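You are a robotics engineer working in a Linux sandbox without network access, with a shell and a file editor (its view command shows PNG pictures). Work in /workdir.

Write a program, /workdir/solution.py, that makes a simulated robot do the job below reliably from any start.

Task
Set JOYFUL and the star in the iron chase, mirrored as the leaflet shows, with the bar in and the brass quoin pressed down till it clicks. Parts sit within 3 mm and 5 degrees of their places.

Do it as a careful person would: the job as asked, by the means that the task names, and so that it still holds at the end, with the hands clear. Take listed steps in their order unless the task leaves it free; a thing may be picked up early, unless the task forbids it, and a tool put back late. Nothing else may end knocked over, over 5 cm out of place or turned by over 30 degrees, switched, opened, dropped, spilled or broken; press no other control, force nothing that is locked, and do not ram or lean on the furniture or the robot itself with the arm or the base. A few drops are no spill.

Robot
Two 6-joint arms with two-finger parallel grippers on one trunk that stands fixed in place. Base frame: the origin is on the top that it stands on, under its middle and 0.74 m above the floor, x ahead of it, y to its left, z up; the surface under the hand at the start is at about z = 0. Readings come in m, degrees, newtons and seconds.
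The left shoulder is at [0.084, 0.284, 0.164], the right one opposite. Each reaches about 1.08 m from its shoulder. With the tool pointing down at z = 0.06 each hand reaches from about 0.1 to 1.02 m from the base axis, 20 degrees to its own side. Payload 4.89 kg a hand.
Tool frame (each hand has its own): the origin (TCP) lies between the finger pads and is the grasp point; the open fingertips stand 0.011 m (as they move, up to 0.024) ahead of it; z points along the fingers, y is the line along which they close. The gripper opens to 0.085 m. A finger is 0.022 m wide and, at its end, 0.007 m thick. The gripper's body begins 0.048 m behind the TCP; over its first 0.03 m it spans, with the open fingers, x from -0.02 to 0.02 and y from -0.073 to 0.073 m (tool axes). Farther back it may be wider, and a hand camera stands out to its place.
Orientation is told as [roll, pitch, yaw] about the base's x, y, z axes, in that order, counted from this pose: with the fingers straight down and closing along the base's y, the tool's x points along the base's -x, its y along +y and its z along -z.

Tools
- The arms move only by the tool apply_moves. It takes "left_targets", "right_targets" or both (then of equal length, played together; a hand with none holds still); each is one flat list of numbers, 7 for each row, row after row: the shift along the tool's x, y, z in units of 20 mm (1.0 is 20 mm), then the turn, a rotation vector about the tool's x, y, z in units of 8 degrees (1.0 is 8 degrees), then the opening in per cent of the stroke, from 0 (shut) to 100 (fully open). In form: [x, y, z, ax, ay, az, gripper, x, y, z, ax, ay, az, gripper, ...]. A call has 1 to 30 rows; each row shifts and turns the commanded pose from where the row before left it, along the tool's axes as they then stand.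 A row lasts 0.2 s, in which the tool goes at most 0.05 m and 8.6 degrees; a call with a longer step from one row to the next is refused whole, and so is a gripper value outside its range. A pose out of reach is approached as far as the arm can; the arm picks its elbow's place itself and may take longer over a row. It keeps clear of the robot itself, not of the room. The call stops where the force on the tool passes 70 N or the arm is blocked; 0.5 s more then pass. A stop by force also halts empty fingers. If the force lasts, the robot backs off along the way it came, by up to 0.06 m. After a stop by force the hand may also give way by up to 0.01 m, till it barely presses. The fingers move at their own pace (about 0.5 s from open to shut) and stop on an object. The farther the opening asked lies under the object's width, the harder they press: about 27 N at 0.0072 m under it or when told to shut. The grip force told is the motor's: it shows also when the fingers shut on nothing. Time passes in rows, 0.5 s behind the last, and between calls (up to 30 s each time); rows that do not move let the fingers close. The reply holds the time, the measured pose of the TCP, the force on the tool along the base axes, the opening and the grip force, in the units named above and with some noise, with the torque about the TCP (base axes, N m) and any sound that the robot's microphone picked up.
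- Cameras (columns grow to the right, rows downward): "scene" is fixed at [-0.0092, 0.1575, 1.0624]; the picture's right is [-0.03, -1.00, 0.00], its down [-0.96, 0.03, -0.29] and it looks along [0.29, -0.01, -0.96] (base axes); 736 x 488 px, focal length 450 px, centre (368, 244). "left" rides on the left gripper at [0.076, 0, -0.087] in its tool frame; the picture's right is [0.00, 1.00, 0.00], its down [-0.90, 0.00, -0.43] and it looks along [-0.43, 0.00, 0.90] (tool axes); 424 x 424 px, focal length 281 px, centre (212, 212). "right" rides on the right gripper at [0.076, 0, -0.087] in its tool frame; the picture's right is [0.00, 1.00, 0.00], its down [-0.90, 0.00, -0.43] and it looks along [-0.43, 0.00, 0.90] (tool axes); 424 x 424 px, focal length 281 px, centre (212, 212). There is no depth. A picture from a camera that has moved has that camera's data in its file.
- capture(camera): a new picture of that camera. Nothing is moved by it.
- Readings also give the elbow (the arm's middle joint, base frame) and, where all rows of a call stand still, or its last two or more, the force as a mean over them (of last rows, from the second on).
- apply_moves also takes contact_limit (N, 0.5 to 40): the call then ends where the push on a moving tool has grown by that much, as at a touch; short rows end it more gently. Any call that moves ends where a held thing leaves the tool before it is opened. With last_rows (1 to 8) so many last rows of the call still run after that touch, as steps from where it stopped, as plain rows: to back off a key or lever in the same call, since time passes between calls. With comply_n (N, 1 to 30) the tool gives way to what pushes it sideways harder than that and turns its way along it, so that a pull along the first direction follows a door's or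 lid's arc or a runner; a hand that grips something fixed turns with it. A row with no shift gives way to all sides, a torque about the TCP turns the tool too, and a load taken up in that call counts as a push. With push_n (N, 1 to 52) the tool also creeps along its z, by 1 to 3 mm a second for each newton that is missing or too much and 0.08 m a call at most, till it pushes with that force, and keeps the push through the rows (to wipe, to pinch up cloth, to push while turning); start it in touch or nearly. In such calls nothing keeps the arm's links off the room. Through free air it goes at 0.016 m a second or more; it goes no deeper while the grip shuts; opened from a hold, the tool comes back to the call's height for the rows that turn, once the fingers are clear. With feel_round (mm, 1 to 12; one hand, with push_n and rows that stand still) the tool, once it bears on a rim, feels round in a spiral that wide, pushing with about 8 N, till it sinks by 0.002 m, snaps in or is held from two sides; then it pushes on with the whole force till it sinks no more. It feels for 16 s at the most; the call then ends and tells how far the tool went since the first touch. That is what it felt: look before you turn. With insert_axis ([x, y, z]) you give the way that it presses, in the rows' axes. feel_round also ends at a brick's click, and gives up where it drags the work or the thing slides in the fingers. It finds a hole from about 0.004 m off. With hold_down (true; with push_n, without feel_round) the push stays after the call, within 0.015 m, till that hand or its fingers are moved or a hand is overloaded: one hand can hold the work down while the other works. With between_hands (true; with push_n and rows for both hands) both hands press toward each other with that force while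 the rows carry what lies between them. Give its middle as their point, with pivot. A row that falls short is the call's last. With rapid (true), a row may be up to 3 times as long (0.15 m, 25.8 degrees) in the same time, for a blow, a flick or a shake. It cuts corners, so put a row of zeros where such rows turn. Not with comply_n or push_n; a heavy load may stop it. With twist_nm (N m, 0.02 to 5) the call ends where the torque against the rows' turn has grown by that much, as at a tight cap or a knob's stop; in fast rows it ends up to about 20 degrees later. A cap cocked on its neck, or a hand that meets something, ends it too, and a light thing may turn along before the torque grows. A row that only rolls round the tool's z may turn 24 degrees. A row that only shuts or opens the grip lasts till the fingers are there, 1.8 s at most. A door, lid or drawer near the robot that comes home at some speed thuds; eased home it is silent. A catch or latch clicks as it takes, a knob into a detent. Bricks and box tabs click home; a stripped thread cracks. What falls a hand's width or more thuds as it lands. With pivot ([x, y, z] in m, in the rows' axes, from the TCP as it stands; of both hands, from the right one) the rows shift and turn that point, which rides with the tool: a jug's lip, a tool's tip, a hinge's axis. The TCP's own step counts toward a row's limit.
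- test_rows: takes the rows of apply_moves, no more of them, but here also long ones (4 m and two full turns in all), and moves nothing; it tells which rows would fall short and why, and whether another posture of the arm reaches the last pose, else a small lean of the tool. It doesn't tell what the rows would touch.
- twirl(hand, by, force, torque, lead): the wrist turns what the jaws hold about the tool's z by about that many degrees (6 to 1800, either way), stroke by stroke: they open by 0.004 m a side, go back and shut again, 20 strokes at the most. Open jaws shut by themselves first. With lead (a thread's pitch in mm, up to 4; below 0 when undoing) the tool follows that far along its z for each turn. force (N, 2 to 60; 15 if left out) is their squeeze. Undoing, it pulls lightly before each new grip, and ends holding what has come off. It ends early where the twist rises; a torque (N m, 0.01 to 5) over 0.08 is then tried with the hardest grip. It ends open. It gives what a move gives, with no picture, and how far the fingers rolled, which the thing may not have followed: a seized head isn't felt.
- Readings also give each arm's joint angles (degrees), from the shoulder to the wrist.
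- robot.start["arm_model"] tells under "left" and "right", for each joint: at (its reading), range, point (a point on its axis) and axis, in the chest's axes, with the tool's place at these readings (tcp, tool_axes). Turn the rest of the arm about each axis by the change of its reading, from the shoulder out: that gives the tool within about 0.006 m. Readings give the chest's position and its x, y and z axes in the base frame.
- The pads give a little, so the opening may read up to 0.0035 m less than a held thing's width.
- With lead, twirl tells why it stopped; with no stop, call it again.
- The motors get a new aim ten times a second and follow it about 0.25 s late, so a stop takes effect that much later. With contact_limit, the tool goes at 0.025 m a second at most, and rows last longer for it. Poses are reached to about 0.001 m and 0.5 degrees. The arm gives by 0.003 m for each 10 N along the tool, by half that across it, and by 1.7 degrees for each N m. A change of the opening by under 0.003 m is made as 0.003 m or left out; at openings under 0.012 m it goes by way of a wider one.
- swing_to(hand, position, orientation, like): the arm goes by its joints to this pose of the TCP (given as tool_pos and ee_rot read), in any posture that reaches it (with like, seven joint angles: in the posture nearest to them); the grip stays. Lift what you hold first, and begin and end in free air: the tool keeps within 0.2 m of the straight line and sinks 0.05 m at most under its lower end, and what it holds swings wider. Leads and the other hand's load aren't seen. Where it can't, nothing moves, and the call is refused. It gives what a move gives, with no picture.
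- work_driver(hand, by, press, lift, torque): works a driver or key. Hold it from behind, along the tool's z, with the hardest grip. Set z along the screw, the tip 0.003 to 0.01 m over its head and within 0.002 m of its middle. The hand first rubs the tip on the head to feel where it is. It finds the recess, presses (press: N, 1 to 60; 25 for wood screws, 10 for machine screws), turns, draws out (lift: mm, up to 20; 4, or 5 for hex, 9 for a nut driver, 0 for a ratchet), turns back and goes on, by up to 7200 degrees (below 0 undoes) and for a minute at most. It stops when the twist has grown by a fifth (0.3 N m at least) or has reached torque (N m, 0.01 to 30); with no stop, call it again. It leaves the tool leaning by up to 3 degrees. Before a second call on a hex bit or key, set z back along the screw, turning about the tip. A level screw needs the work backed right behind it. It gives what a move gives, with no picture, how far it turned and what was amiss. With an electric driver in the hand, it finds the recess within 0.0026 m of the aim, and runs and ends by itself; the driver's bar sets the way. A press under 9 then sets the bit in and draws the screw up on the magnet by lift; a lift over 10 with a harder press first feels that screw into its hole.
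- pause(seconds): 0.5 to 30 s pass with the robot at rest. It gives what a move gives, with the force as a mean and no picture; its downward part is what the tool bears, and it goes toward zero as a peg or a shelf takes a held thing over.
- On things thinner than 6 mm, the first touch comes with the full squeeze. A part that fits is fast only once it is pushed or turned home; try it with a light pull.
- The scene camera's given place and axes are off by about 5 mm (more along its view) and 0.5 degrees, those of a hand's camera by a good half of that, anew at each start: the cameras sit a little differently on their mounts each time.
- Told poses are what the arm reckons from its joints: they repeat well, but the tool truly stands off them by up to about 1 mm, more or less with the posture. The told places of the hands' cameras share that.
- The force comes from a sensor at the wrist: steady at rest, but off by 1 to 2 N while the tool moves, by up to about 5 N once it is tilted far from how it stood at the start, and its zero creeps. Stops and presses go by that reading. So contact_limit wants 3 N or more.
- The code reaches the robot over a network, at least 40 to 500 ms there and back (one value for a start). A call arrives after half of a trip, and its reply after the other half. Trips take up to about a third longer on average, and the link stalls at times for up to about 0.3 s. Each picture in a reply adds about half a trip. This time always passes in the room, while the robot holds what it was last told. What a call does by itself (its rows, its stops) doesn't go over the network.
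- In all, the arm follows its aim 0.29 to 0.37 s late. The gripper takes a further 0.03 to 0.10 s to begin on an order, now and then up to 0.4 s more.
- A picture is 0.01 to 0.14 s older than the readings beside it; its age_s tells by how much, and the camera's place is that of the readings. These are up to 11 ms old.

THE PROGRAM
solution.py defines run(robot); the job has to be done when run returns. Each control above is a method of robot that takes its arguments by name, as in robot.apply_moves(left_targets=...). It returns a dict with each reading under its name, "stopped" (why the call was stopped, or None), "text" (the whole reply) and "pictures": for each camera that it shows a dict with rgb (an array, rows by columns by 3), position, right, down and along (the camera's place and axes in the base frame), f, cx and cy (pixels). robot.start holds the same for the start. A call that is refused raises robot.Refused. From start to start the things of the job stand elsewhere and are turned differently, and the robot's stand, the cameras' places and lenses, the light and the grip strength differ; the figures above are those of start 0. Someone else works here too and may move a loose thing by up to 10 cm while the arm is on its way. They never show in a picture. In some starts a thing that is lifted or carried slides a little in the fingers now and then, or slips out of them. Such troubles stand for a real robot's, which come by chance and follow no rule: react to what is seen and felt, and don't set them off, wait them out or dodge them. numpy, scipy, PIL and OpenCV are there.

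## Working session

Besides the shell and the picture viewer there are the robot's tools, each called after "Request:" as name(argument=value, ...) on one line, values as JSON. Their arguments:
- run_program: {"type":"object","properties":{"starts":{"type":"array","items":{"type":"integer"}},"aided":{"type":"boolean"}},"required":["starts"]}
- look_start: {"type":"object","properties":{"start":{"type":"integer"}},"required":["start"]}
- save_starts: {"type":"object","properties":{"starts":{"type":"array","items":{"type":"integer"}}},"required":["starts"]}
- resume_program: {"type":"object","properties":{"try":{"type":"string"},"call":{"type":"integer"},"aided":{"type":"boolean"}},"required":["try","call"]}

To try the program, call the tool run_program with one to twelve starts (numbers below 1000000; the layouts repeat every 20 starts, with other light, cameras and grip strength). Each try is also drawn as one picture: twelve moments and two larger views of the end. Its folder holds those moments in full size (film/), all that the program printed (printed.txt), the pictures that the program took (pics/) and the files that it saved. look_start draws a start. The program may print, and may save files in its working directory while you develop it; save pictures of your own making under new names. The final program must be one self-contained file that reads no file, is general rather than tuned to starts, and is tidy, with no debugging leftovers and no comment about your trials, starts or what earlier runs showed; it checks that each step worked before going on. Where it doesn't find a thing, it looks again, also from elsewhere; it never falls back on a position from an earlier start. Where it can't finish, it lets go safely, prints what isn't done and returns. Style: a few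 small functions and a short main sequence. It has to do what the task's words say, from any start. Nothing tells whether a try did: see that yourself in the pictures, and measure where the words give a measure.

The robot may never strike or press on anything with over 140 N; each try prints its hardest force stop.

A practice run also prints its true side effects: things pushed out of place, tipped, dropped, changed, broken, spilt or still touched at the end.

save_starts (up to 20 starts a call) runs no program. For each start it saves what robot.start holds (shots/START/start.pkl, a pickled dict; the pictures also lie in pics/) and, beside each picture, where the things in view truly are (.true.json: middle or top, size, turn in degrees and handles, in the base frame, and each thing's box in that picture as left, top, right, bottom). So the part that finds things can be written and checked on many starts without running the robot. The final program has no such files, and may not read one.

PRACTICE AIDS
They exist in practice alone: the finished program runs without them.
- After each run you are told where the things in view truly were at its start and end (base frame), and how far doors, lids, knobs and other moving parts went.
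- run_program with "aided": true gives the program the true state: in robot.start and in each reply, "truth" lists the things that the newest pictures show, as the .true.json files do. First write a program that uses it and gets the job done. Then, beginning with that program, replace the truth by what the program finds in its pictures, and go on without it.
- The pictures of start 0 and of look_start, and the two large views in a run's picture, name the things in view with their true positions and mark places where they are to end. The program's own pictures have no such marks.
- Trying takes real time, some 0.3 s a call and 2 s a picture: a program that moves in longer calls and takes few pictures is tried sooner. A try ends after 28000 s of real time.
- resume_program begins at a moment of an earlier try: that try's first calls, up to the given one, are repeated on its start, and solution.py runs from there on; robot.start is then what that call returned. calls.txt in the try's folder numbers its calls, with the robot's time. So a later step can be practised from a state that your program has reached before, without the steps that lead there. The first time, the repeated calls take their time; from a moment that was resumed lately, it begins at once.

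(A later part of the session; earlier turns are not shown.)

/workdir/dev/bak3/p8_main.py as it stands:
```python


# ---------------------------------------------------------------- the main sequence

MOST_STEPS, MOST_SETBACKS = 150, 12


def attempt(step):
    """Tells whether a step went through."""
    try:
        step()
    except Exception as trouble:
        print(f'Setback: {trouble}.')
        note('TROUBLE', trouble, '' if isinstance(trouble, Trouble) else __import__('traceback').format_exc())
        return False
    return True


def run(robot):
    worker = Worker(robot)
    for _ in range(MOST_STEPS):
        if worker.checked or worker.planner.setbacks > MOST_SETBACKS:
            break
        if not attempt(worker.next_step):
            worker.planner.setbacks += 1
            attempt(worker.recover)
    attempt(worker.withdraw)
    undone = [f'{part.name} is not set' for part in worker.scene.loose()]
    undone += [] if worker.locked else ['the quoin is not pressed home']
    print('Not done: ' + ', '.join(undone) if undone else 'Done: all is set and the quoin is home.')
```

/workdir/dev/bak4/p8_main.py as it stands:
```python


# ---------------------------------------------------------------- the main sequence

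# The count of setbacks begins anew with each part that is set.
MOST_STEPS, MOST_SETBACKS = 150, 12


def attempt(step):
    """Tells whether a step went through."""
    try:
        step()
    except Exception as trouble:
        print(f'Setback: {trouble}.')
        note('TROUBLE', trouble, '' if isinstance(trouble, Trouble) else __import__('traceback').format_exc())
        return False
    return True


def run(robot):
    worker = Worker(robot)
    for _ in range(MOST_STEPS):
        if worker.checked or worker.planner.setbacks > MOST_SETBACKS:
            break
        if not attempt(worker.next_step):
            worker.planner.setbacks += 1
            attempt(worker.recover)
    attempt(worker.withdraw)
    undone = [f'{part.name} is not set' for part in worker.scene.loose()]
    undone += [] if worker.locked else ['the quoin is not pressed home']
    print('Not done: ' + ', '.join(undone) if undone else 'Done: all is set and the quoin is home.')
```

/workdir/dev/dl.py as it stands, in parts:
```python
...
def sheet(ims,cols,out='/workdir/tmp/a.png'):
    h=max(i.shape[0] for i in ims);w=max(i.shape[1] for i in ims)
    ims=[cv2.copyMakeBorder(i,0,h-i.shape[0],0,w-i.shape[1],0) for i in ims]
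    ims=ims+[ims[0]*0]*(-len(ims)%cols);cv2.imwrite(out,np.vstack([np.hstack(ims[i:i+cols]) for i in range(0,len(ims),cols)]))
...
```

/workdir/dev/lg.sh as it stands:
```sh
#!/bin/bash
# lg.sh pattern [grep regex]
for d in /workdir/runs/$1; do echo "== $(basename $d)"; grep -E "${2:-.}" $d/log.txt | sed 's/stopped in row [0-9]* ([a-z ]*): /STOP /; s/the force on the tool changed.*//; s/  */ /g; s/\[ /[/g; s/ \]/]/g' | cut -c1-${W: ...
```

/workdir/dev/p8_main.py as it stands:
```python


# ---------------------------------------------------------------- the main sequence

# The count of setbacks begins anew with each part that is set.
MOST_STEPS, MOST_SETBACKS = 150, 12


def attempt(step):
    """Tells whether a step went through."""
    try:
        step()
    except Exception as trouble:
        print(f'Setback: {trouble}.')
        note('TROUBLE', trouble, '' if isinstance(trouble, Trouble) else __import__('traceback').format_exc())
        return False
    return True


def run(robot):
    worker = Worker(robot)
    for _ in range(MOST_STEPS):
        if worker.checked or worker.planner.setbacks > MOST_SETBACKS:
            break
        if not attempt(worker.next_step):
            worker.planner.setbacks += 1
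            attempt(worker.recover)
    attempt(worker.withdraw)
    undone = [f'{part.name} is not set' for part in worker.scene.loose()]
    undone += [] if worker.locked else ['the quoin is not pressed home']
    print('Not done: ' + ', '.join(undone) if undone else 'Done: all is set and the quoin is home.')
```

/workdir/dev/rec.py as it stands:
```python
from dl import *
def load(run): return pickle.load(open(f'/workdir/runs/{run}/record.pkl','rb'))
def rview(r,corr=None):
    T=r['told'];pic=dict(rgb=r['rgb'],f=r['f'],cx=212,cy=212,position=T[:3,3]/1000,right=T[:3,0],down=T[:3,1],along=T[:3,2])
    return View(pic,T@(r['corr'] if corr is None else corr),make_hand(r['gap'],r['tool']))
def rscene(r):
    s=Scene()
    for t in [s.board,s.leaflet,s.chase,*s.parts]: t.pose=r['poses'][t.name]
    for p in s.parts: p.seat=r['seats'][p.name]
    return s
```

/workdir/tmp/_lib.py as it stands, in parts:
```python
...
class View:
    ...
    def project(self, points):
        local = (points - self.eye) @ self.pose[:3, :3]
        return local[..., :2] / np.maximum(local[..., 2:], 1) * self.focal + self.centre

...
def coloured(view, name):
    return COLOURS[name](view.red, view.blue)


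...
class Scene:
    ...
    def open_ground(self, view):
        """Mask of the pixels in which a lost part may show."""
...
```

View /workdir/tmp/a.png

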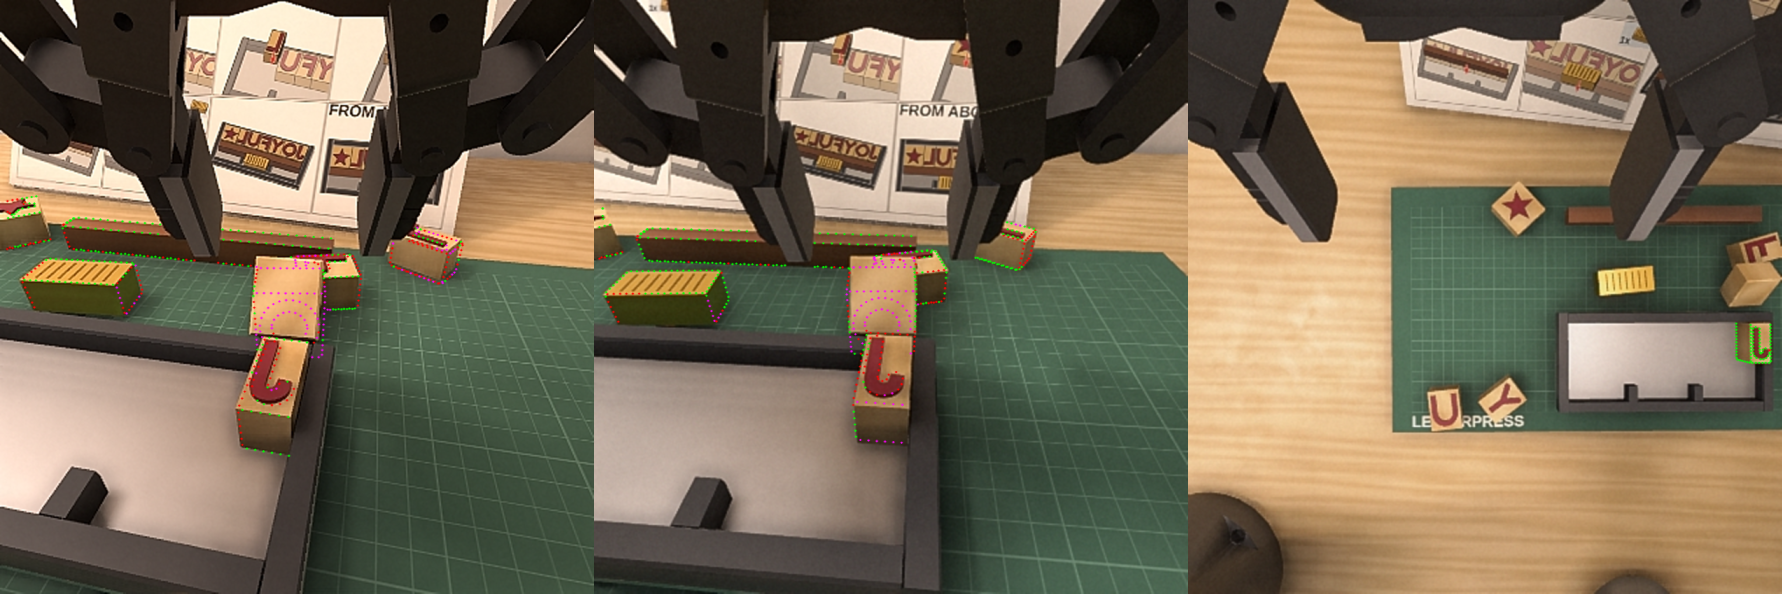

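```bash
cd /workdir/dev; W=200 ./lg.sh '034_start316' | grep -n -B22 -A22 'bar does not sit' | cut -c1-200
```

```text
242- 557 gap 50.0 50.0
243- 563 GREMLIN dropped quoin [239.45 -25.54 56.59] chase [264.43 -25.48 13.52]
244- 563 TROUBLE gremlin 
245- 571 LOOK 54 look_down
246- 574 LOOK 55 look_down
247- 577 LOOK 56 look_down
248- 578 chase fit 0.78 1720 [264.03 -24.94 13.52] -0.16
249- 580 SEAT J fit 0.92 score 0.92 145 [0.29 0.04 0.] free 0.92 [0.16 -0.08 -0.2] 0.7
250- 580 SEAT O fit 0.92 score 0.92 184 [0.15 0.36 0.] free 0.91 [0.21 0.35 -0.07] 0.5
251- 580 SEAT Y fit 0.92 score 0.92 126 [0.05 0.43 0.] free 0.93 [0.04 0.38 -0.11] 0.2
252- 581 SEAT F fit 0.96 score 0.96 127 [0.07 0.5 0.] free 0.96 [0.13 0.61 -0.14] 0.7
253- 581 SEAT U fit 0.91 score 0.91 165 [0.2 0.42 0.] free 0.87 [-0.03 0.35 -0.19] 1.3
254- 581 SEAT L fit 0.97 score 0.97 100 [0.11 0.46 0.] free 0.98 [0.05 0.62 -0.23] 0.6
255- 581 SEAT star fit 0.96 score 0.96 161 [0.07 0.07 0.] free 0.95 [0. 0.18 -0.07] 0.8
256- 582 SEAT bar fit 0.74 score 0.74 178 [-0.13 0.26 0.] free 0.76 [0.15 0.22 0.44] 1.5
257- 585 found quoin 0.82 [237. -25. 26.] 0/9 False
258- 591 LOOK 57 close_up
259- 591 chase fit 0.77 401 [264.46 -25.45 13.52] -0.00
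260- 598 squeeze bar 59.6 [0.5 -0.2 1.3] 13.6
261- 601 LOOK 58 inspect
262- 602 chase fit 0.77 378 [264.54 -25.36 13.52] 0.02
263- 602 SEAT bar fit 0.95 score 0.95 39 [-0.22 4.48 -0.] free 0.95 [-0.25 4.47 -0.] 0.2
264: 602 TROUBLE bar does not sit in its place 
265- 608 LOOK 59 look_down
266- 610 LOOK 60 look_down
267- 611 no way left [456. -198.27 284.05] False
268- 611 no way left [416. -198.27 269.05] False
269- 614 LOOK 61 look_down
270- 614 chase fit 0.77 1690 [263.59 -25.43 13.52] 0.00
271- 616 SEAT J fit 0.88 score 0.88 165 [0.33 0.09 0.] free 0.83 [0.2 0.05 0.06] 0.8
272- 616 SEAT O fit 0.90 score 0.90 210 [0.17 0.37 0.] free 0.90 [0.09 0.39 -0.09] 0.4
273- 616 SEAT Y fit 0.88 score 0.88 151 [0.11 0.55 0.] free 0.85 [-0.03 0.54 -0.02] 0.7
274- 616 SEAT F fit 0.93 score 0.93 143 [0.13 0.49 0.] free 0.85 [-0.02 0.63 0.06] 1.0
275- 617 SEAT U fit 0.93 score 0.93 177 [0.25 0.44 0.] free 0.82 [0.06 0.57 0.05] 1.4
276- 617 SEAT L fit 0.88 score 0.88 122 [0.21 0.53 0.] free 0.82 [0.04 0.59 -0.02] 1.1
277- 617 SEAT star fit 0.86 score 0.86 148 [0.17 0.22 0.] free 0.85 [-0.26 0.21 -0.29] 2.0
278- 620 found bar 0.61 [257. -25. 23.] -0/0 True
279- 641 found quoin 0.68 [238. -26. 26.] -0/3 True
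280- 650 HEARD ['heard: snap']
281- 650 SHORT [-0.39 -0.04 5.53] [-3.6 5.1 17.9] ['heard: snap']
282- 650 press 20 34.0 [-3.6 5.1 17.9] True None
283- 652 SHORT [0.37 0.27 6.6] [0.3 0.1 0.2] []
284- 656 LOOK 62 look_down
285- 658 LOOK 63 look_down
286- 659 no way left [405.93 -198.83 284.05] False
```

```bash
cd /workdir/dev; cat final.py unused.py build.sh x_run.py; python final.py; python unused.py
```

```text
import glob,re,ast
src=''.join(open(f).read() for f in sorted(glob.glob('/workdir/dev/p[1-9]_*.py')))
src=src.replace('def note(*args):\n    pass\n\n\n','')
src=''.join(l for l in src.splitlines(True) if not re.match(r'\s*(if heard: )?note\(',l))
assert 'note(' not in src
ast.parse(src)
open('/workdir/tmp/final.py','w').write(src)
for i,l in enumerate(src.splitlines(),1):
    if len(l)>100: print(i,len(l),l)
print(len(src.splitlines()))
import ast,re,collections
src=open('/workdir/tmp/final.py').read();t=ast.parse(src)
words=collections.Counter(re.findall(r'[A-Za-z_]\w*',src))
for n in ast.walk(t):
    if isinstance(n,(ast.FunctionDef,ast.ClassDef)) and words[n.name]<2: print('unused def',n.name)
    if isinstance(n,ast.Attribute) and isinstance(n.ctx,ast.Store):
        if not any(isinstance(m,ast.Attribute) and m.attr==n.attr and isinstance(m.ctx,ast.Load) for m in ast.walk(t)): print('unused attr',n.attr)
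    if isinstance(n,ast.FunctionDef):
        st={m.id for m in ast.walk(n) if isinstance(m,ast.Name) and isinstance(m.ctx,ast.Store)}|{a.arg for a in n.args.args}
        ld={m.id for m in ast.walk(n) if isinstance(m,ast.Name) and isinstance(m.ctx,ast.Load)}
        u=st-ld-{'_','self'}
        if u: print('unused in',n.name,u)
        if n.end_lineno-n.lineno>26: print('long',n.name,n.end_lineno-n.lineno)
for n in t.body:
    if isinstance(n,ast.Assign):
        for m in ast.walk(n):
            if isinstance(m,ast.Name) and isinstance(m.ctx,ast.Store) and words[m.id]<2: print('unused const',m.id)
#!/bin/bash
# usage: build.sh [extra files]; joins the pieces into solution.py
cd /workdir; cat dev/p[1-9]_*.py "$@" > solution.py; python -m py_compile solution.py && wc -l solution.py


def note(*args):
    import time
    with open('log.txt', 'a') as f, np.printoptions(precision=2, suppress=True, linewidth=250):
        print('%4.0f' % (time.time() - T0), *args, file=f)


_run, MOST_SETBACKS = run, 7


def run(robot):
    import time, pickle, traceback
    global T0
    T0 = time.time()
    record, look, init, W = [], Arm.look, Worker.__init__, []

    def spy(arm):
        view, worker = look(arm), W[0]
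        s = worker.scene
        record.append(dict(rgb=view.rgb.astype('u1'), told=view.pose, f=view.focal, corr=np.eye(4), tool=arm.tool, gap=arm.gap, side=arm.side,
                           held=worker.held and worker.held.name, hold=worker.hold, tag=traceback.extract_stack()[-2].name,
                           poses={t.name: t.pose for t in [s.board, s.leaflet, s.chase, *s.parts]}, seats={p.name: p.seat for p in s.parts}))
        note('LOOK', len(record) - 1, record[-1]['tag'])
        return view
    Arm.look = spy
    Worker.__init__ = lambda self, robot: (init(self, robot), W.append(self))[0]
    try:
        _run(robot)
    finally:
        pickle.dump(record, open('record.pkl', 'wb'))
1826
long match_edges 29
long rectangles 31
unused def run
long transfers 27
long close_up 31
```

```bash
cd /workdir/dev; cp ../tmp/final.py ../solution.py; cp ../tmp/final.py ../tmp/solution_035.py; mkdir -p bak5; cp p*.py bak5/; cd ..; python -m py_compile solution.py; grep -c note solution.py; grep -n note solution.py
```

```text
1
1005:        """Tells whether a part lies flat in its place in the chase, and notes just where."""
```

Request:
run_program(starts=[1010,1011,1012,1013,1014,1015,1016,1017,1018,1020,1021,1022])

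```text
start 1010: the program ran to its end; ended at 585 s after 400 calls; force stops 0; side effects: none; picture: runs/035_start1010/film.png
truly, at the start (base frame, m): letter j block middle [0.463, -0.021, 0.009], turned -90.0 degrees; letter o block middle [0.223, -0.423, 0.02], turned 6.0 degrees; letter y block middle [0.207, 0.002, 0.02], turned -67.0 degrees; letter f block middle [0.325, -0.325, 0.02], turned -170.0 degrees; letter u block middle [0.337, 0.076, 0.02], turned -178.0 degrees; letter l block middle [0.419, -0.379, 0.02], turned -120.0 degrees; star block middle [0.302, 0.015, 0.02], turned -136.0 degrees; spacing bar middle [0.403, -0.175, 0.017], turned -90.0 degrees; brass quoin middle [0.349, -0.093, 0.019], turned 88.0 degrees; greeting in type leaflet middle [0.589, -0.164, 0.133], turned -84.0 degrees; envelope pack middle [0.62, 0.315, 0.01], turned -83.0 degrees; letterpress board middle [0.315, -0.175, 0.004], turned -90.0 degrees; iron chase middle [0.265, -0.175, 0.017], turned -90.0 degrees
truly, at the end (base frame, m): letter j block middle [0.284, -0.257, 0.025], turned -90.0 degrees; letter o block middle [0.284, -0.232, 0.025], turned 90.0 degrees; letter y block middle [0.284, -0.204, 0.025], turned -90.0 degrees; letter f block middle [0.284, -0.18, 0.025], turned -90.0 degrees; letter u block middle [0.284, -0.155, 0.025], turned -90.0 degrees; letter l block middle [0.284, -0.13, 0.025], turned -90.0 degrees; star block middle [0.284, -0.102, 0.025], turned -90.0 degrees; spacing bar middle [0.259, -0.175, 0.022], turned -90.0 degrees; brass quoin middle [0.24, -0.175, 0.024], turned 90.0 degrees; greeting in type leaflet middle [0.589, -0.164, 0.133], turned -84.0 degrees; envelope pack middle [0.62, 0.315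, 0.01], turned -83.0 degrees
Done: all is set and the quoin is home.

start 1011: the program ran to its end; ended at 729 s after 443 calls; force stops 0; side effects: none; picture: runs/035_start1011/film.png
truly, at the start (base frame, m): letter j block middle [0.296, 0.127, 0.02], turned -16.0 degrees; letter o block middle [0.383, -0.307, 0.02], turned -164.0 degrees; letter y block middle [0.245, 0.07, 0.02], turned 80.0 degrees; letter f block middle [0.457, -0.28, 0.012], turned -142.0 degrees; letter u block middle [0.237, 0.155, 0.02], turned -21.0 degrees; letter l block middle [0.326, -0.244, 0.02], turned 177.0 degrees; star block middle [0.359, 0.052, 0.02], turned -65.0 degrees; spacing bar middle [0.447, 0.016, 0.009], turned -92.0 degrees; brass quoin middle [0.351, -0.075, 0.019], turned -90.0 degrees; greeting in type leaflet middle [0.586, -0.107, 0.133], turned -95.0 degrees; envelope pack middle [0.62, 0.415, 0.01], turned -83.0 degrees; letterpress board middle [0.315, -0.075, 0.004], turned -90.0 degrees; iron chase middle [0.265, -0.075, 0.017], turned -90.0 degrees
truly, at the end (base frame, m): letter j block middle [0.284, -0.157, 0.025], turned -90.0 degrees; letter o block middle [0.284, -0.132, 0.025], turned -90.0 degrees; letter y block middle [0.284, -0.104, 0.025], turned -90.0 degrees; letter f block middle [0.284, -0.08, 0.025], turned -90.0 degrees; letter u block middle [0.284, -0.054, 0.025], turned -90.0 degrees; letter l block middle [0.284, -0.03, 0.025], turned -90.0 degrees; star block middle [0.284, -0.003, 0.025], turned -90.0 degrees; spacing bar middle [0.259, -0.075, 0.022], turned -90.0 degrees; brass quoin middle [0.24, -0.075, 0.024], turned -90.0 degrees; greeting in type leaflet middle [0.586, -0.107, 0.133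], turned -95.0 degrees
Setback: F does not lie where it was seen.
Setback: star did not come up.
Done: all is set and the quoin is home.

start 1012: the program ran to its end; ended at 565 s after 370 calls; force stops 0; side effects: none; picture: runs/035_start1012/film.png
truly, at the start (base frame, m): letter j block middle [0.404, 0.082, 0.02], turned -78.0 degrees; letter o block middle [0.21, -0.359, 0.02], turned -125.0 degrees; letter y block middle [0.209, 0.058, 0.02], turned 80.0 degrees; letter f block middle [0.434, -0.315, 0.02], turned -14.0 degrees; letter u block middle [0.208, 0.115, 0.02], turned -69.0 degrees; letter l block middle [0.351, -0.269, 0.02], turned 164.0 degrees; star block middle [0.352, -0.066, 0.02], turned 168.0 degrees; spacing bar middle [0.418, -0.168, 0.017], turned -74.0 degrees; brass quoin middle [0.409, 0.016, 0.019], turned 172.0 degrees; greeting in type leaflet middle [0.603, -0.053, 0.133], turned -93.0 degrees; envelope pack middle [0.62, 0.365, 0.01], turned -83.0 degrees; letterpress board middle [0.315, -0.125, 0.004], turned -90.0 degrees; iron chase middle [0.265, -0.125, 0.017], turned -90.0 degrees; jute twine middle [0.63, -0.555, 0.037], turned 90.0 degrees
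truly, at the end (base frame, m): letter j block middle [0.283, -0.207, 0.025], turned -90.0 degrees; letter o block middle [0.283, -0.183, 0.025], turned -90.0 degrees; letter y block middle [0.283, -0.155, 0.025], turned -90.0 degrees; letter f block middle [0.283, -0.13, 0.025], turned -90.0 degrees; letter u block middle [0.283, -0.105, 0.025], turned -90.0 degrees; letter l block middle [0.283, -0.08, 0.025], turned -90.0 degrees; star block middle [0.283, -0.053, 0.025], turned -90.0 degrees; spacing bar middle [0.258, -0.126, 0.022], turned -90.0 degrees; brass quoin middle [0.24, -0.125, 0.024], turned 90.0 degrees; greeting in type leaflet middle [0.603, -0.053, 0.133], turned -93.0 degrees; envelope pack middle [0.62, 0.365, 0.01], turned -83.0 degrees
Setback: the fingers did not close on star.
Done: all is set and the quoin is home.

start 1013: the program ran to its end; ended at 505 s after 364 calls; force stops 0; side effects: none; picture: runs/035_start1013/film.png
truly, at the start (base frame, m): letter j block middle [0.314, 0.154, 0.02], turned 125.0 degrees; letter o block middle [0.44, -0.266, 0.019], turned -151.0 degrees; letter y block middle [0.231, 0.128, 0.02], turned -143.0 degrees; letter f block middle [0.362, -0.113, 0.02], turned 25.0 degrees; letter u block middle [0.223, 0.181, 0.02], turned -84.0 degrees; letter l block middle [0.418, -0.171, 0.02], turned 149.0 degrees; star block middle [0.409, 0.112, 0.02], turned 132.0 degrees; spacing bar middle [0.403, -0.025, 0.017], turned -90.0 degrees; brass quoin middle [0.341, 0.013, 0.019], turned -85.0 degrees; greeting in type leaflet middle [0.587, -0.001, 0.133], turned -97.0 degrees; envelope pack middle [0.62, 0.465, 0.01], turned -83.0 degrees; letterpress board middle [0.315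, -0.025, 0.004], turned -90.0 degrees; iron chase middle [0.265, -0.025, 0.017], turned -90.0 degrees; jute twine middle [0.63, -0.455, 0.037], turned 90.0 degrees
truly, at the end (base frame, m): letter j block middle [0.283, -0.107, 0.025], turned -90.0 degrees; letter o block middle [0.283, -0.082, 0.025], turned -90.0 degrees; letter y block middle [0.283, -0.054, 0.025], turned -90.0 degrees; letter f block middle [0.283, -0.03, 0.025], turned -90.0 degrees; letter u block middle [0.283, -0.004, 0.025], turned -90.0 degrees; letter l block middle [0.283, 0.02, 0.025], turned -90.0 degrees; star block middle [0.283, 0.047, 0.025], turned -90.0 degrees; spacing bar middle [0.258, -0.025, 0.022], turned -90.0 degrees; brass quoin middle [0.24, -0.025, 0.024], turned -90.0 degrees
Setback: J does not lie where it was seen.
Done: all is set and the quoin is home.

start 1014: the program ran to its end; ended at 725 s after 376 calls; force stops 0; side effects: none; picture: runs/035_start1014/film.png
truly, at the start (base frame, m): letter j block middle [0.414, -0.162, 0.02], turned -11.0 degrees; letter o block middle [0.222, -0.285, 0.02], turned -32.0 degrees; letter y block middle [0.185, 0.062, 0.017], turned 46.0 degrees; letter f block middle [0.362, -0.283, 0.02], turned 45.0 degrees; letter u block middle [0.294, 0.17, 0.02], turned 93.0 degrees; letter l block middle [0.364, -0.228, 0.02], turned 72.0 degrees; star block middle [0.392, 0.061, 0.02], turned 176.0 degrees; spacing bar middle [0.454, -0.267, 0.009], turned 93.0 degrees; brass quoin middle [0.315, 0.07, 0.019], turned -16.0 degrees; greeting in type leaflet middle [0.601, -0.076, 0.133], turned -90.0 degrees; envelope pack middle [0.62, 0.415, 0.01], turned -83.0 degrees; letterpress board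 middle [0.315, -0.075, 0.004], turned -90.0 degrees; jute twine middle [0.63, -0.505, 0.037], turned 90.0 degrees; iron chase middle [0.265, -0.075, 0.017], turned -90.0 degrees
truly, at the end (base frame, m): letter j block middle [0.283, -0.157, 0.025], turned -90.0 degrees; letter o block middle [0.283, -0.132, 0.025], turned -90.0 degrees; letter y block middle [0.283, -0.104, 0.025], turned -90.0 degrees; letter f block middle [0.283, -0.08, 0.025], turned -90.0 degrees; letter u block middle [0.283, -0.055, 0.025], turned -90.0 degrees; letter l block middle [0.283, -0.03, 0.025], turned -90.0 degrees; star block middle [0.283, -0.003, 0.025], turned -90.0 degrees; spacing bar middle [0.258, -0.075, 0.022], turned 90.0 degrees; brass quoin middle [0.24, -0.075, 0.024], turned -90.0 degrees; greeting in type leaflet middle [0.601, -0.076, 0.133], turned -90.0 degrees
Setback: the fingers did not close on L.
Done: all is set and the quoin is home.

start 1015: the program ran to its end; ended at 746 s after 465 calls; force stops 0; side effects: none; picture: runs/035_start1015/film.png
truly, at the start (base frame, m): letter j block middle [0.353, 0.079, 0.02], turned 7.0 degrees; letter o block middle [0.255, -0.356, 0.02], turned -22.0 degrees; letter y block middle [0.21, 0.123, 0.02], turned 25.0 degrees; letter f block middle [0.325, -0.34, 0.02], turned -10.0 degrees; letter u block middle [0.42, 0.15, 0.016], turned -77.0 degrees; letter l block middle [0.388, -0.313, 0.02], turned 29.0 degrees; star block middle [0.364, 0.027, 0.02], turned -175.0 degrees; spacing bar middle [0.403, -0.125, 0.017], turned -90.0 degrees; brass quoin middle [0.34, -0.22, 0.019], turned 92.0 degrees; greeting in type leaflet middle [0.576, -0.07, 0.133], turned -93.0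 degrees; envelope pack middle [0.62, 0.365, 0.01], turned -83.0 degrees; letterpress board middle [0.315, -0.125, 0.004], turned -90.0 degrees; jute twine middle [0.63, -0.555, 0.037], turned 90.0 degrees
truly, at the end (base frame, m): letter j block middle [0.284, -0.207, 0.025], turned -90.0 degrees; letter o block middle [0.284, -0.182, 0.025], turned 90.0 degrees; letter y block middle [0.284, -0.154, 0.025], turned -90.0 degrees; letter f block middle [0.284, -0.13, 0.025], turned -90.0 degrees; letter u block middle [0.284, -0.105, 0.025], turned -90.0 degrees; letter l block middle [0.284, -0.08, 0.025], turned -90.0 degrees; star block middle [0.284, -0.053, 0.025], turned -90.0 degrees; spacing bar middle [0.259, -0.125, 0.022], turned -90.0 degrees; brass quoin middle [0.24, -0.125, 0.024], turned 90.0 degrees; greeting in type leaflet middle [0.576, -0.07, 0.133], turned -93.0 degrees
Setback: J cannot be made out in the fingers.
Setback: the right arm was stopped: stopped in row 9 (right hand): the held thing left the tool; the commanded pose is now the measured one.
Setback: the right arm was stopped: stopped in row 19 (right hand): the held thing left the tool; the commanded pose is now the measured one.
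Setback: the fingers did not close on L.
Done: all is set and the quoin is home.

start 1016: the program ran to its end; ended at 525 s after 343 calls; force stops 0; side effects: none; picture: runs/035_start1016/film.png
truly, at the start (base frame, m): letter j block middle [0.342, 0.174, 0.02], turned 179.0 degrees; letter o block middle [0.25, -0.267, 0.02], turned -85.0 degrees; letter y block middle [0.205, 0.125, 0.02], turned 168.0 degrees; letter f block middle [0.432, -0.204, 0.02], turned -28.0 degrees; letter u block middle [0.221, 0.203, 0.02], turned -41.0 degrees; letter l block middle [0.303, -0.164, 0.02], turned -94.0 degrees; star block middle [0.355, 0.096, 0.02], turned 46.0 degrees; spacing bar middle [0.403, -0.025, 0.017], turned -90.0 degrees; brass quoin middle [0.351, -0.025, 0.019], turned -90.0 degrees; greeting in type leaflet middle [0.576, 0.048, 0.133], turned -93.0 degrees; envelope pack middle [0.62, 0.465, 0.01], turned -83.0 degrees; letterpress board middle [0.315, -0.025, 0.004], turned -90.0 degrees; iron chase middle [0.265, -0.025, 0.017], turned -90.0 degrees
truly, at the end (base frame, m): letter j block middle [0.284, -0.107, 0.025], turned -90.0 degrees; letter o block middle [0.284, -0.082, 0.025], turned -90.0 degrees; letter y block middle [0.284, -0.054, 0.025], turned -90.0 degrees; letter f block middle [0.284, -0.03, 0.025], turned -90.0 degrees; letter u block middle [0.284, -0.004, 0.025], turned -90.0 degrees; letter l block middle [0.284, 0.02, 0.025], turned -90.0 degrees; star block middle [0.283, 0.047, 0.025], turned -90.0 degrees; spacing bar middle [0.259, -0.025, 0.022], turned -90.0 degrees; brass quoin middle [0.24, -0.025, 0.024], turned -90.0 degrees; greeting in type leaflet middle [0.576, 0.048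, 0.133], turned -93.0 degrees
Done: all is set and the quoin is home.

start 1017: the program ran to its end; ended at 511 s after 344 calls; force stops 0; side effects: none; picture: runs/035_start1017/film.png
truly, at the start (base frame, m): letter j block middle [0.365, -0.027, 0.02], turned 168.0 degrees; letter o block middle [0.408, -0.334, 0.02], turned -163.0 degrees; letter y block middle [0.245, 0.07, 0.02], turned 80.0 degrees; letter f block middle [0.362, -0.097, 0.02], turned -91.0 degrees; letter u block middle [0.315, 0.175, 0.02], turned -44.0 degrees; letter l block middle [0.422, -0.27, 0.02], turned -34.0 degrees; star block middle [0.359, 0.037, 0.02], turned 94.0 degrees; spacing bar middle [0.403, -0.075, 0.017], turned -90.0 degrees; brass quoin middle [0.312, 0.1, 0.019], turned 90.0 degrees; greeting in type leaflet middle [0.569, 0.032, 0.133], turned -91.0 degrees; envelope pack middle [0.62, 0.415, 0.01], turned -83.0 degrees; letterpress board middle [0.315, -0.075, 0.004], turned -90.0 degrees; iron chase middle [0.265, -0.075, 0.017], turned -90.0 degrees
truly, at the end (base frame, m): letter j block middle [0.284, -0.157, 0.025], turned -90.0 degrees; letter o block middle [0.284, -0.132, 0.025], turned -90.0 degrees; letter y block middle [0.284, -0.104, 0.025], turned -90.0 degrees; letter f block middle [0.284, -0.08, 0.025], turned -90.0 degrees; letter u block middle [0.284, -0.055, 0.025], turned -90.0 degrees; letter l block middle [0.284, -0.03, 0.025], turned -90.0 degrees; star block middle [0.284, -0.003, 0.025], turned -90.0 degrees; spacing bar middle [0.259, -0.075, 0.022], turned -90.0 degrees; brass quoin middle [0.24, -0.075, 0.024], turned 90.0 degrees; greeting in type leaflet middle [0.569, 0.032, 0.133],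 turned -91.0 degrees
Done: all is set and the quoin is home.

start 1018: the program ran to its end; ended at 516 s after 347 calls; force stops 0; side effects: none; picture: runs/035_start1018/film.png
truly, at the start (base frame, m): letter j block middle [0.298, 0.187, 0.02], turned -43.0 degrees; letter o block middle [0.133, -0.185, 0.017], turned -102.0 degrees; letter y block middle [0.158, 0.13, 0.02], turned -157.0 degrees; letter f block middle [0.274, -0.189, 0.02], turned 29.0 degrees; letter u block middle [0.327, 0.247, 0.017], turned 171.0 degrees; letter l block middle [0.297, -0.072, 0.02], turned 86.0 degrees; star block middle [0.326, 0.095, 0.02], turned 88.0 degrees; spacing bar middle [0.353, -0.025, 0.017], turned -90.0 degrees; brass quoin middle [0.383, 0.107, 0.019], turned -143.0 degrees; greeting in type leaflet middle [0.533, -0.061, 0.133], turned -90.0 degrees; envelope pack middle [0.57, 0.465, 0.01], turned -83.0 degrees; wax seal stand leaflet middle [0.559, 0.892, 0.113], turned -90.0 degrees; letterpress board middle [0.265, -0.025, 0.004], turned -90.0 degrees
truly, at the end (base frame, m): letter j block middle [0.234, -0.107, 0.025], turned -90.0 degrees; letter o block middle [0.234, -0.083, 0.025], turned -90.0 degrees; letter y block middle [0.234, -0.055, 0.025], turned -90.0 degrees; letter f block middle [0.234, -0.03, 0.025], turned -90.0 degrees; letter u block middle [0.234, -0.005, 0.025], turned -90.0 degrees; letter l block middle [0.234, 0.02, 0.025], turned -90.0 degrees; star block middle [0.234, 0.047, 0.025], turned -90.0 degrees; spacing bar middle [0.208, -0.026, 0.022], turned -90.0 degrees; brass quoin middle [0.19, -0.025, 0.024], turned -90.0 degrees; greeting in type leaflet middle [0.533, -0.061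, 0.133], turned -90.0 degrees; jute twine middle [0.58, -0.455, 0.037], turned 90.0 degrees
Done: all is set and the quoin is home.

start 1020: the program ran to its end; ended at 494 s after 349 calls; force stops 0; side effects: none; picture: runs/035_start1020/film.png
truly, at the start (base frame, m): letter j block middle [0.296, 0.043, 0.02], turned 55.0 degrees; letter o block middle [0.399, -0.26, 0.016], turned -177.0 degrees; letter y block middle [0.138, 0.179, 0.018], turned -121.0 degrees; letter f block middle [0.249, -0.22, 0.02], turned -99.0 degrees; letter u block middle [0.265, 0.2, 0.02], turned -113.0 degrees; letter l block middle [0.364, 0.115, 0.02], turned -70.0 degrees; star block middle [0.28, 0.115, 0.02], turned -60.0 degrees; spacing bar middle [0.353, -0.025, 0.017], turned -90.0 degrees; brass quoin middle [0.319, -0.088, 0.019], turned 83.0 degrees; greeting in type leaflet middle [0.54, 0.027, 0.133], turned -94.0 degrees; envelope pack middle [0.57, 0.465, 0.01], turned -83.0 degrees
truly, at the end (base frame, m): letter j block middle [0.234, -0.107, 0.025], turned -90.0 degrees; letter o block middle [0.234, -0.082, 0.025], turned -90.0 degrees; letter y block middle [0.234, -0.054, 0.025], turned -90.0 degrees; letter f block middle [0.234, -0.03, 0.025], turned -90.0 degrees; letter u block middle [0.234, -0.005, 0.025], turned -90.0 degrees; letter l block middle [0.234, 0.02, 0.025], turned -90.0 degrees; star block middle [0.234, 0.047, 0.025], turned -90.0 degrees; spacing bar middle [0.209, -0.025, 0.022], turned -90.0 degrees; brass quoin middle [0.19, -0.025, 0.024], turned 90.0 degrees; jute twine middle [0.58, -0.455, 0.037], turned 90.0 degrees
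Done: all is set and the quoin is home.

start 1021: the program ran to its end; ended at 674 s after 442 calls; force stops 0; side effects: none; picture: runs/035_start1021/film.png
truly, at the start (base frame, m): letter j block middle [0.366, 0.07, 0.02], turned 32.0 degrees; letter o block middle [0.227, -0.286, 0.02], turned -90.0 degrees; letter y block middle [0.139, 0.092, 0.018], turned -123.0 degrees; letter f block middle [0.322, -0.321, 0.02], turned 59.0 degrees; letter u block middle [0.135, 0.029, 0.017], turned 80.0 degrees; letter l block middle [0.362, -0.242, 0.02], turned 66.0 degrees; star block middle [0.308, 0.01, 0.02], turned 107.0 degrees; spacing bar middle [0.329, -0.125, 0.017], turned -61.0 degrees; brass quoin middle [0.358, 0.01, 0.019], turned 80.0 degrees; greeting in type leaflet middle [0.538, -0.1, 0.133], turned -95.0 degrees; envelope pack middle [0.57, 0.365, 0.01], turned -83.0 degrees; letterpress board middle [0.265, -0.125, 0.004], turned -90.0 degrees; iron chase middle [0.215, -0.125, 0.017], turned -90.0 degrees; jute twine middle [0.58, -0.555, 0.037], turned 90.0 degrees
truly, at the end (base frame, m): letter j block middle [0.234, -0.207, 0.025], turned -90.0 degrees; letter o block middle [0.234, -0.182, 0.025], turned -90.0 degrees; letter y block middle [0.234, -0.154, 0.025], turned -90.0 degrees; letter f block middle [0.234, -0.13, 0.025], turned -90.0 degrees; letter u block middle [0.234, -0.105, 0.025], turned -90.0 degrees; letter l block middle [0.234, -0.08, 0.025], turned -90.0 degrees; star block middle [0.234, -0.053, 0.025], turned -90.0 degrees; spacing bar middle [0.209, -0.125, 0.022], turned -90.0 degrees; brass quoin middle [0.19, -0.125, 0.024], turned 90.0 degrees; greeting in type leaflet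 middle [0.538, -0.1, 0.133], turned -95.0 degrees; envelope pack middle [0.57, 0.365, 0.01], turned -83.0 degrees
Setback: the left arm was stopped: stopped in row 17 (left hand): the held thing left the tool; the commanded pose is now the measured one.
Setback: the left arm was stopped: stopped in row 8 (left hand): the held thing left the tool; the commanded pose is now the measured one.
Done: all is set and the quoin is home.

start 1022: the program ran to its end; ended at 591 s after 357 calls; force stops 0; side effects: none; picture: runs/035_start1022/film.png
truly, at the start (base frame, m): letter j block middle [0.431, -0.001, 0.02], turned 72.0 degrees; letter o block middle [0.184, -0.226, 0.017], turned -90.0 degrees; letter y block middle [0.222, 0.14, 0.02], turned -101.0 degrees; letter f block middle [0.325, -0.24, 0.02], turned -10.0 degrees; letter u block middle [0.403, 0.246, 0.017], turned 31.0 degrees; letter l block middle [0.382, -0.236, 0.02], turned 68.0 degrees; star block middle [0.42, -0.151, 0.02], turned -56.0 degrees; spacing bar middle [0.363, -0.014, 0.017], turned -104.0 degrees; brass quoin middle [0.313, -0.189, 0.019], turned 174.0 degrees; greeting in type leaflet middle [0.606, 0.02, 0.133], turned -88.0 degrees; jute twine middle [0.63, -0.455, 0.037], turned 90.0 degrees; envelope pack middle [0.62, 0.465, 0.01], turned -83.0 degrees; letterpress board middle [0.315, -0.025, 0.004], turned -90.0 degrees; iron chase middle [0.265, -0.025, 0.017], turned -90.0 degrees
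truly, at the end (base frame, m): letter j block middle [0.284, -0.107, 0.025], turned -90.0 degrees; letter o block middle [0.284, -0.082, 0.025], turned -90.0 degrees; letter y block middle [0.284, -0.054, 0.025], turned -90.0 degrees; letter f block middle [0.284, -0.03, 0.025], turned -90.0 degrees; letter u block middle [0.284, -0.005, 0.025], turned -90.0 degrees; letter l block middle [0.284, 0.02, 0.025], turned -90.0 degrees; star block middle [0.284, 0.047, 0.025], turned -90.0 degrees; spacing bar middle [0.259, -0.025, 0.022], turned -90.0 degrees; brass quoin middle [0.24, -0.025, 0.024], turned -90.0 degrees
Done: all is set and the quoin is home.
```

```bash
cd /workdir/dev; export OMP_NUM_THREADS=1; cat ed.py; cat > y1.py <<'EOF'
from rec import *
L.note=lambda *a:None
R=load('034_start313')
ims=[]
for i in (33+1,34+1,36,78,79,80,88,89,90,92,93,94):
    r=R[i];v=rview(r);s=rscene(R[91])
    O=[p for p in s.parts if p.name=='O'][0];O.pose=None
    m=s.open_ground(v)&coloured(v,'wood')
    uv=v.project(np.array([337,-100,28.])).astype(int)
    im=v.rgb[:,:,::-1].astype('u1').copy();mm=im.copy();mm[~m]//=4
    a=np.hstack([cv2.getRectSubPix(x,(90,90),tuple(map(float,uv))) for x in (im,mm)])
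    ims.append(cv2.resize(a,None,fx=3,fy=3,interpolation=cv2.INTER_CUBIC))
sheet(ims,3)
EOF
python y1.py
```

```text
P1,P2,P3,P4,P5,P6,P7,P8=('/workdir/dev/'+f for f in('p1_geometry.py','p2_shapes.py','p3_track.py','p4_find.py','p5_arm.py','p6_plan.py','p7_work.py','p8_main.py'))
def sub(p,old,new):
    s=open(p).read();assert s.count(old)==1,(p,old,s.count(old));open(p,'w').write(s.replace(old,new))
def cut(p,start,end,new):
    s=open(p).read();assert s.count(start)==1,(p,start,s.count(start));i=s.index(start);j=s.index(end,i) if end else len(s);open(p,'w').write(s[:i]+new+s[j:])
```

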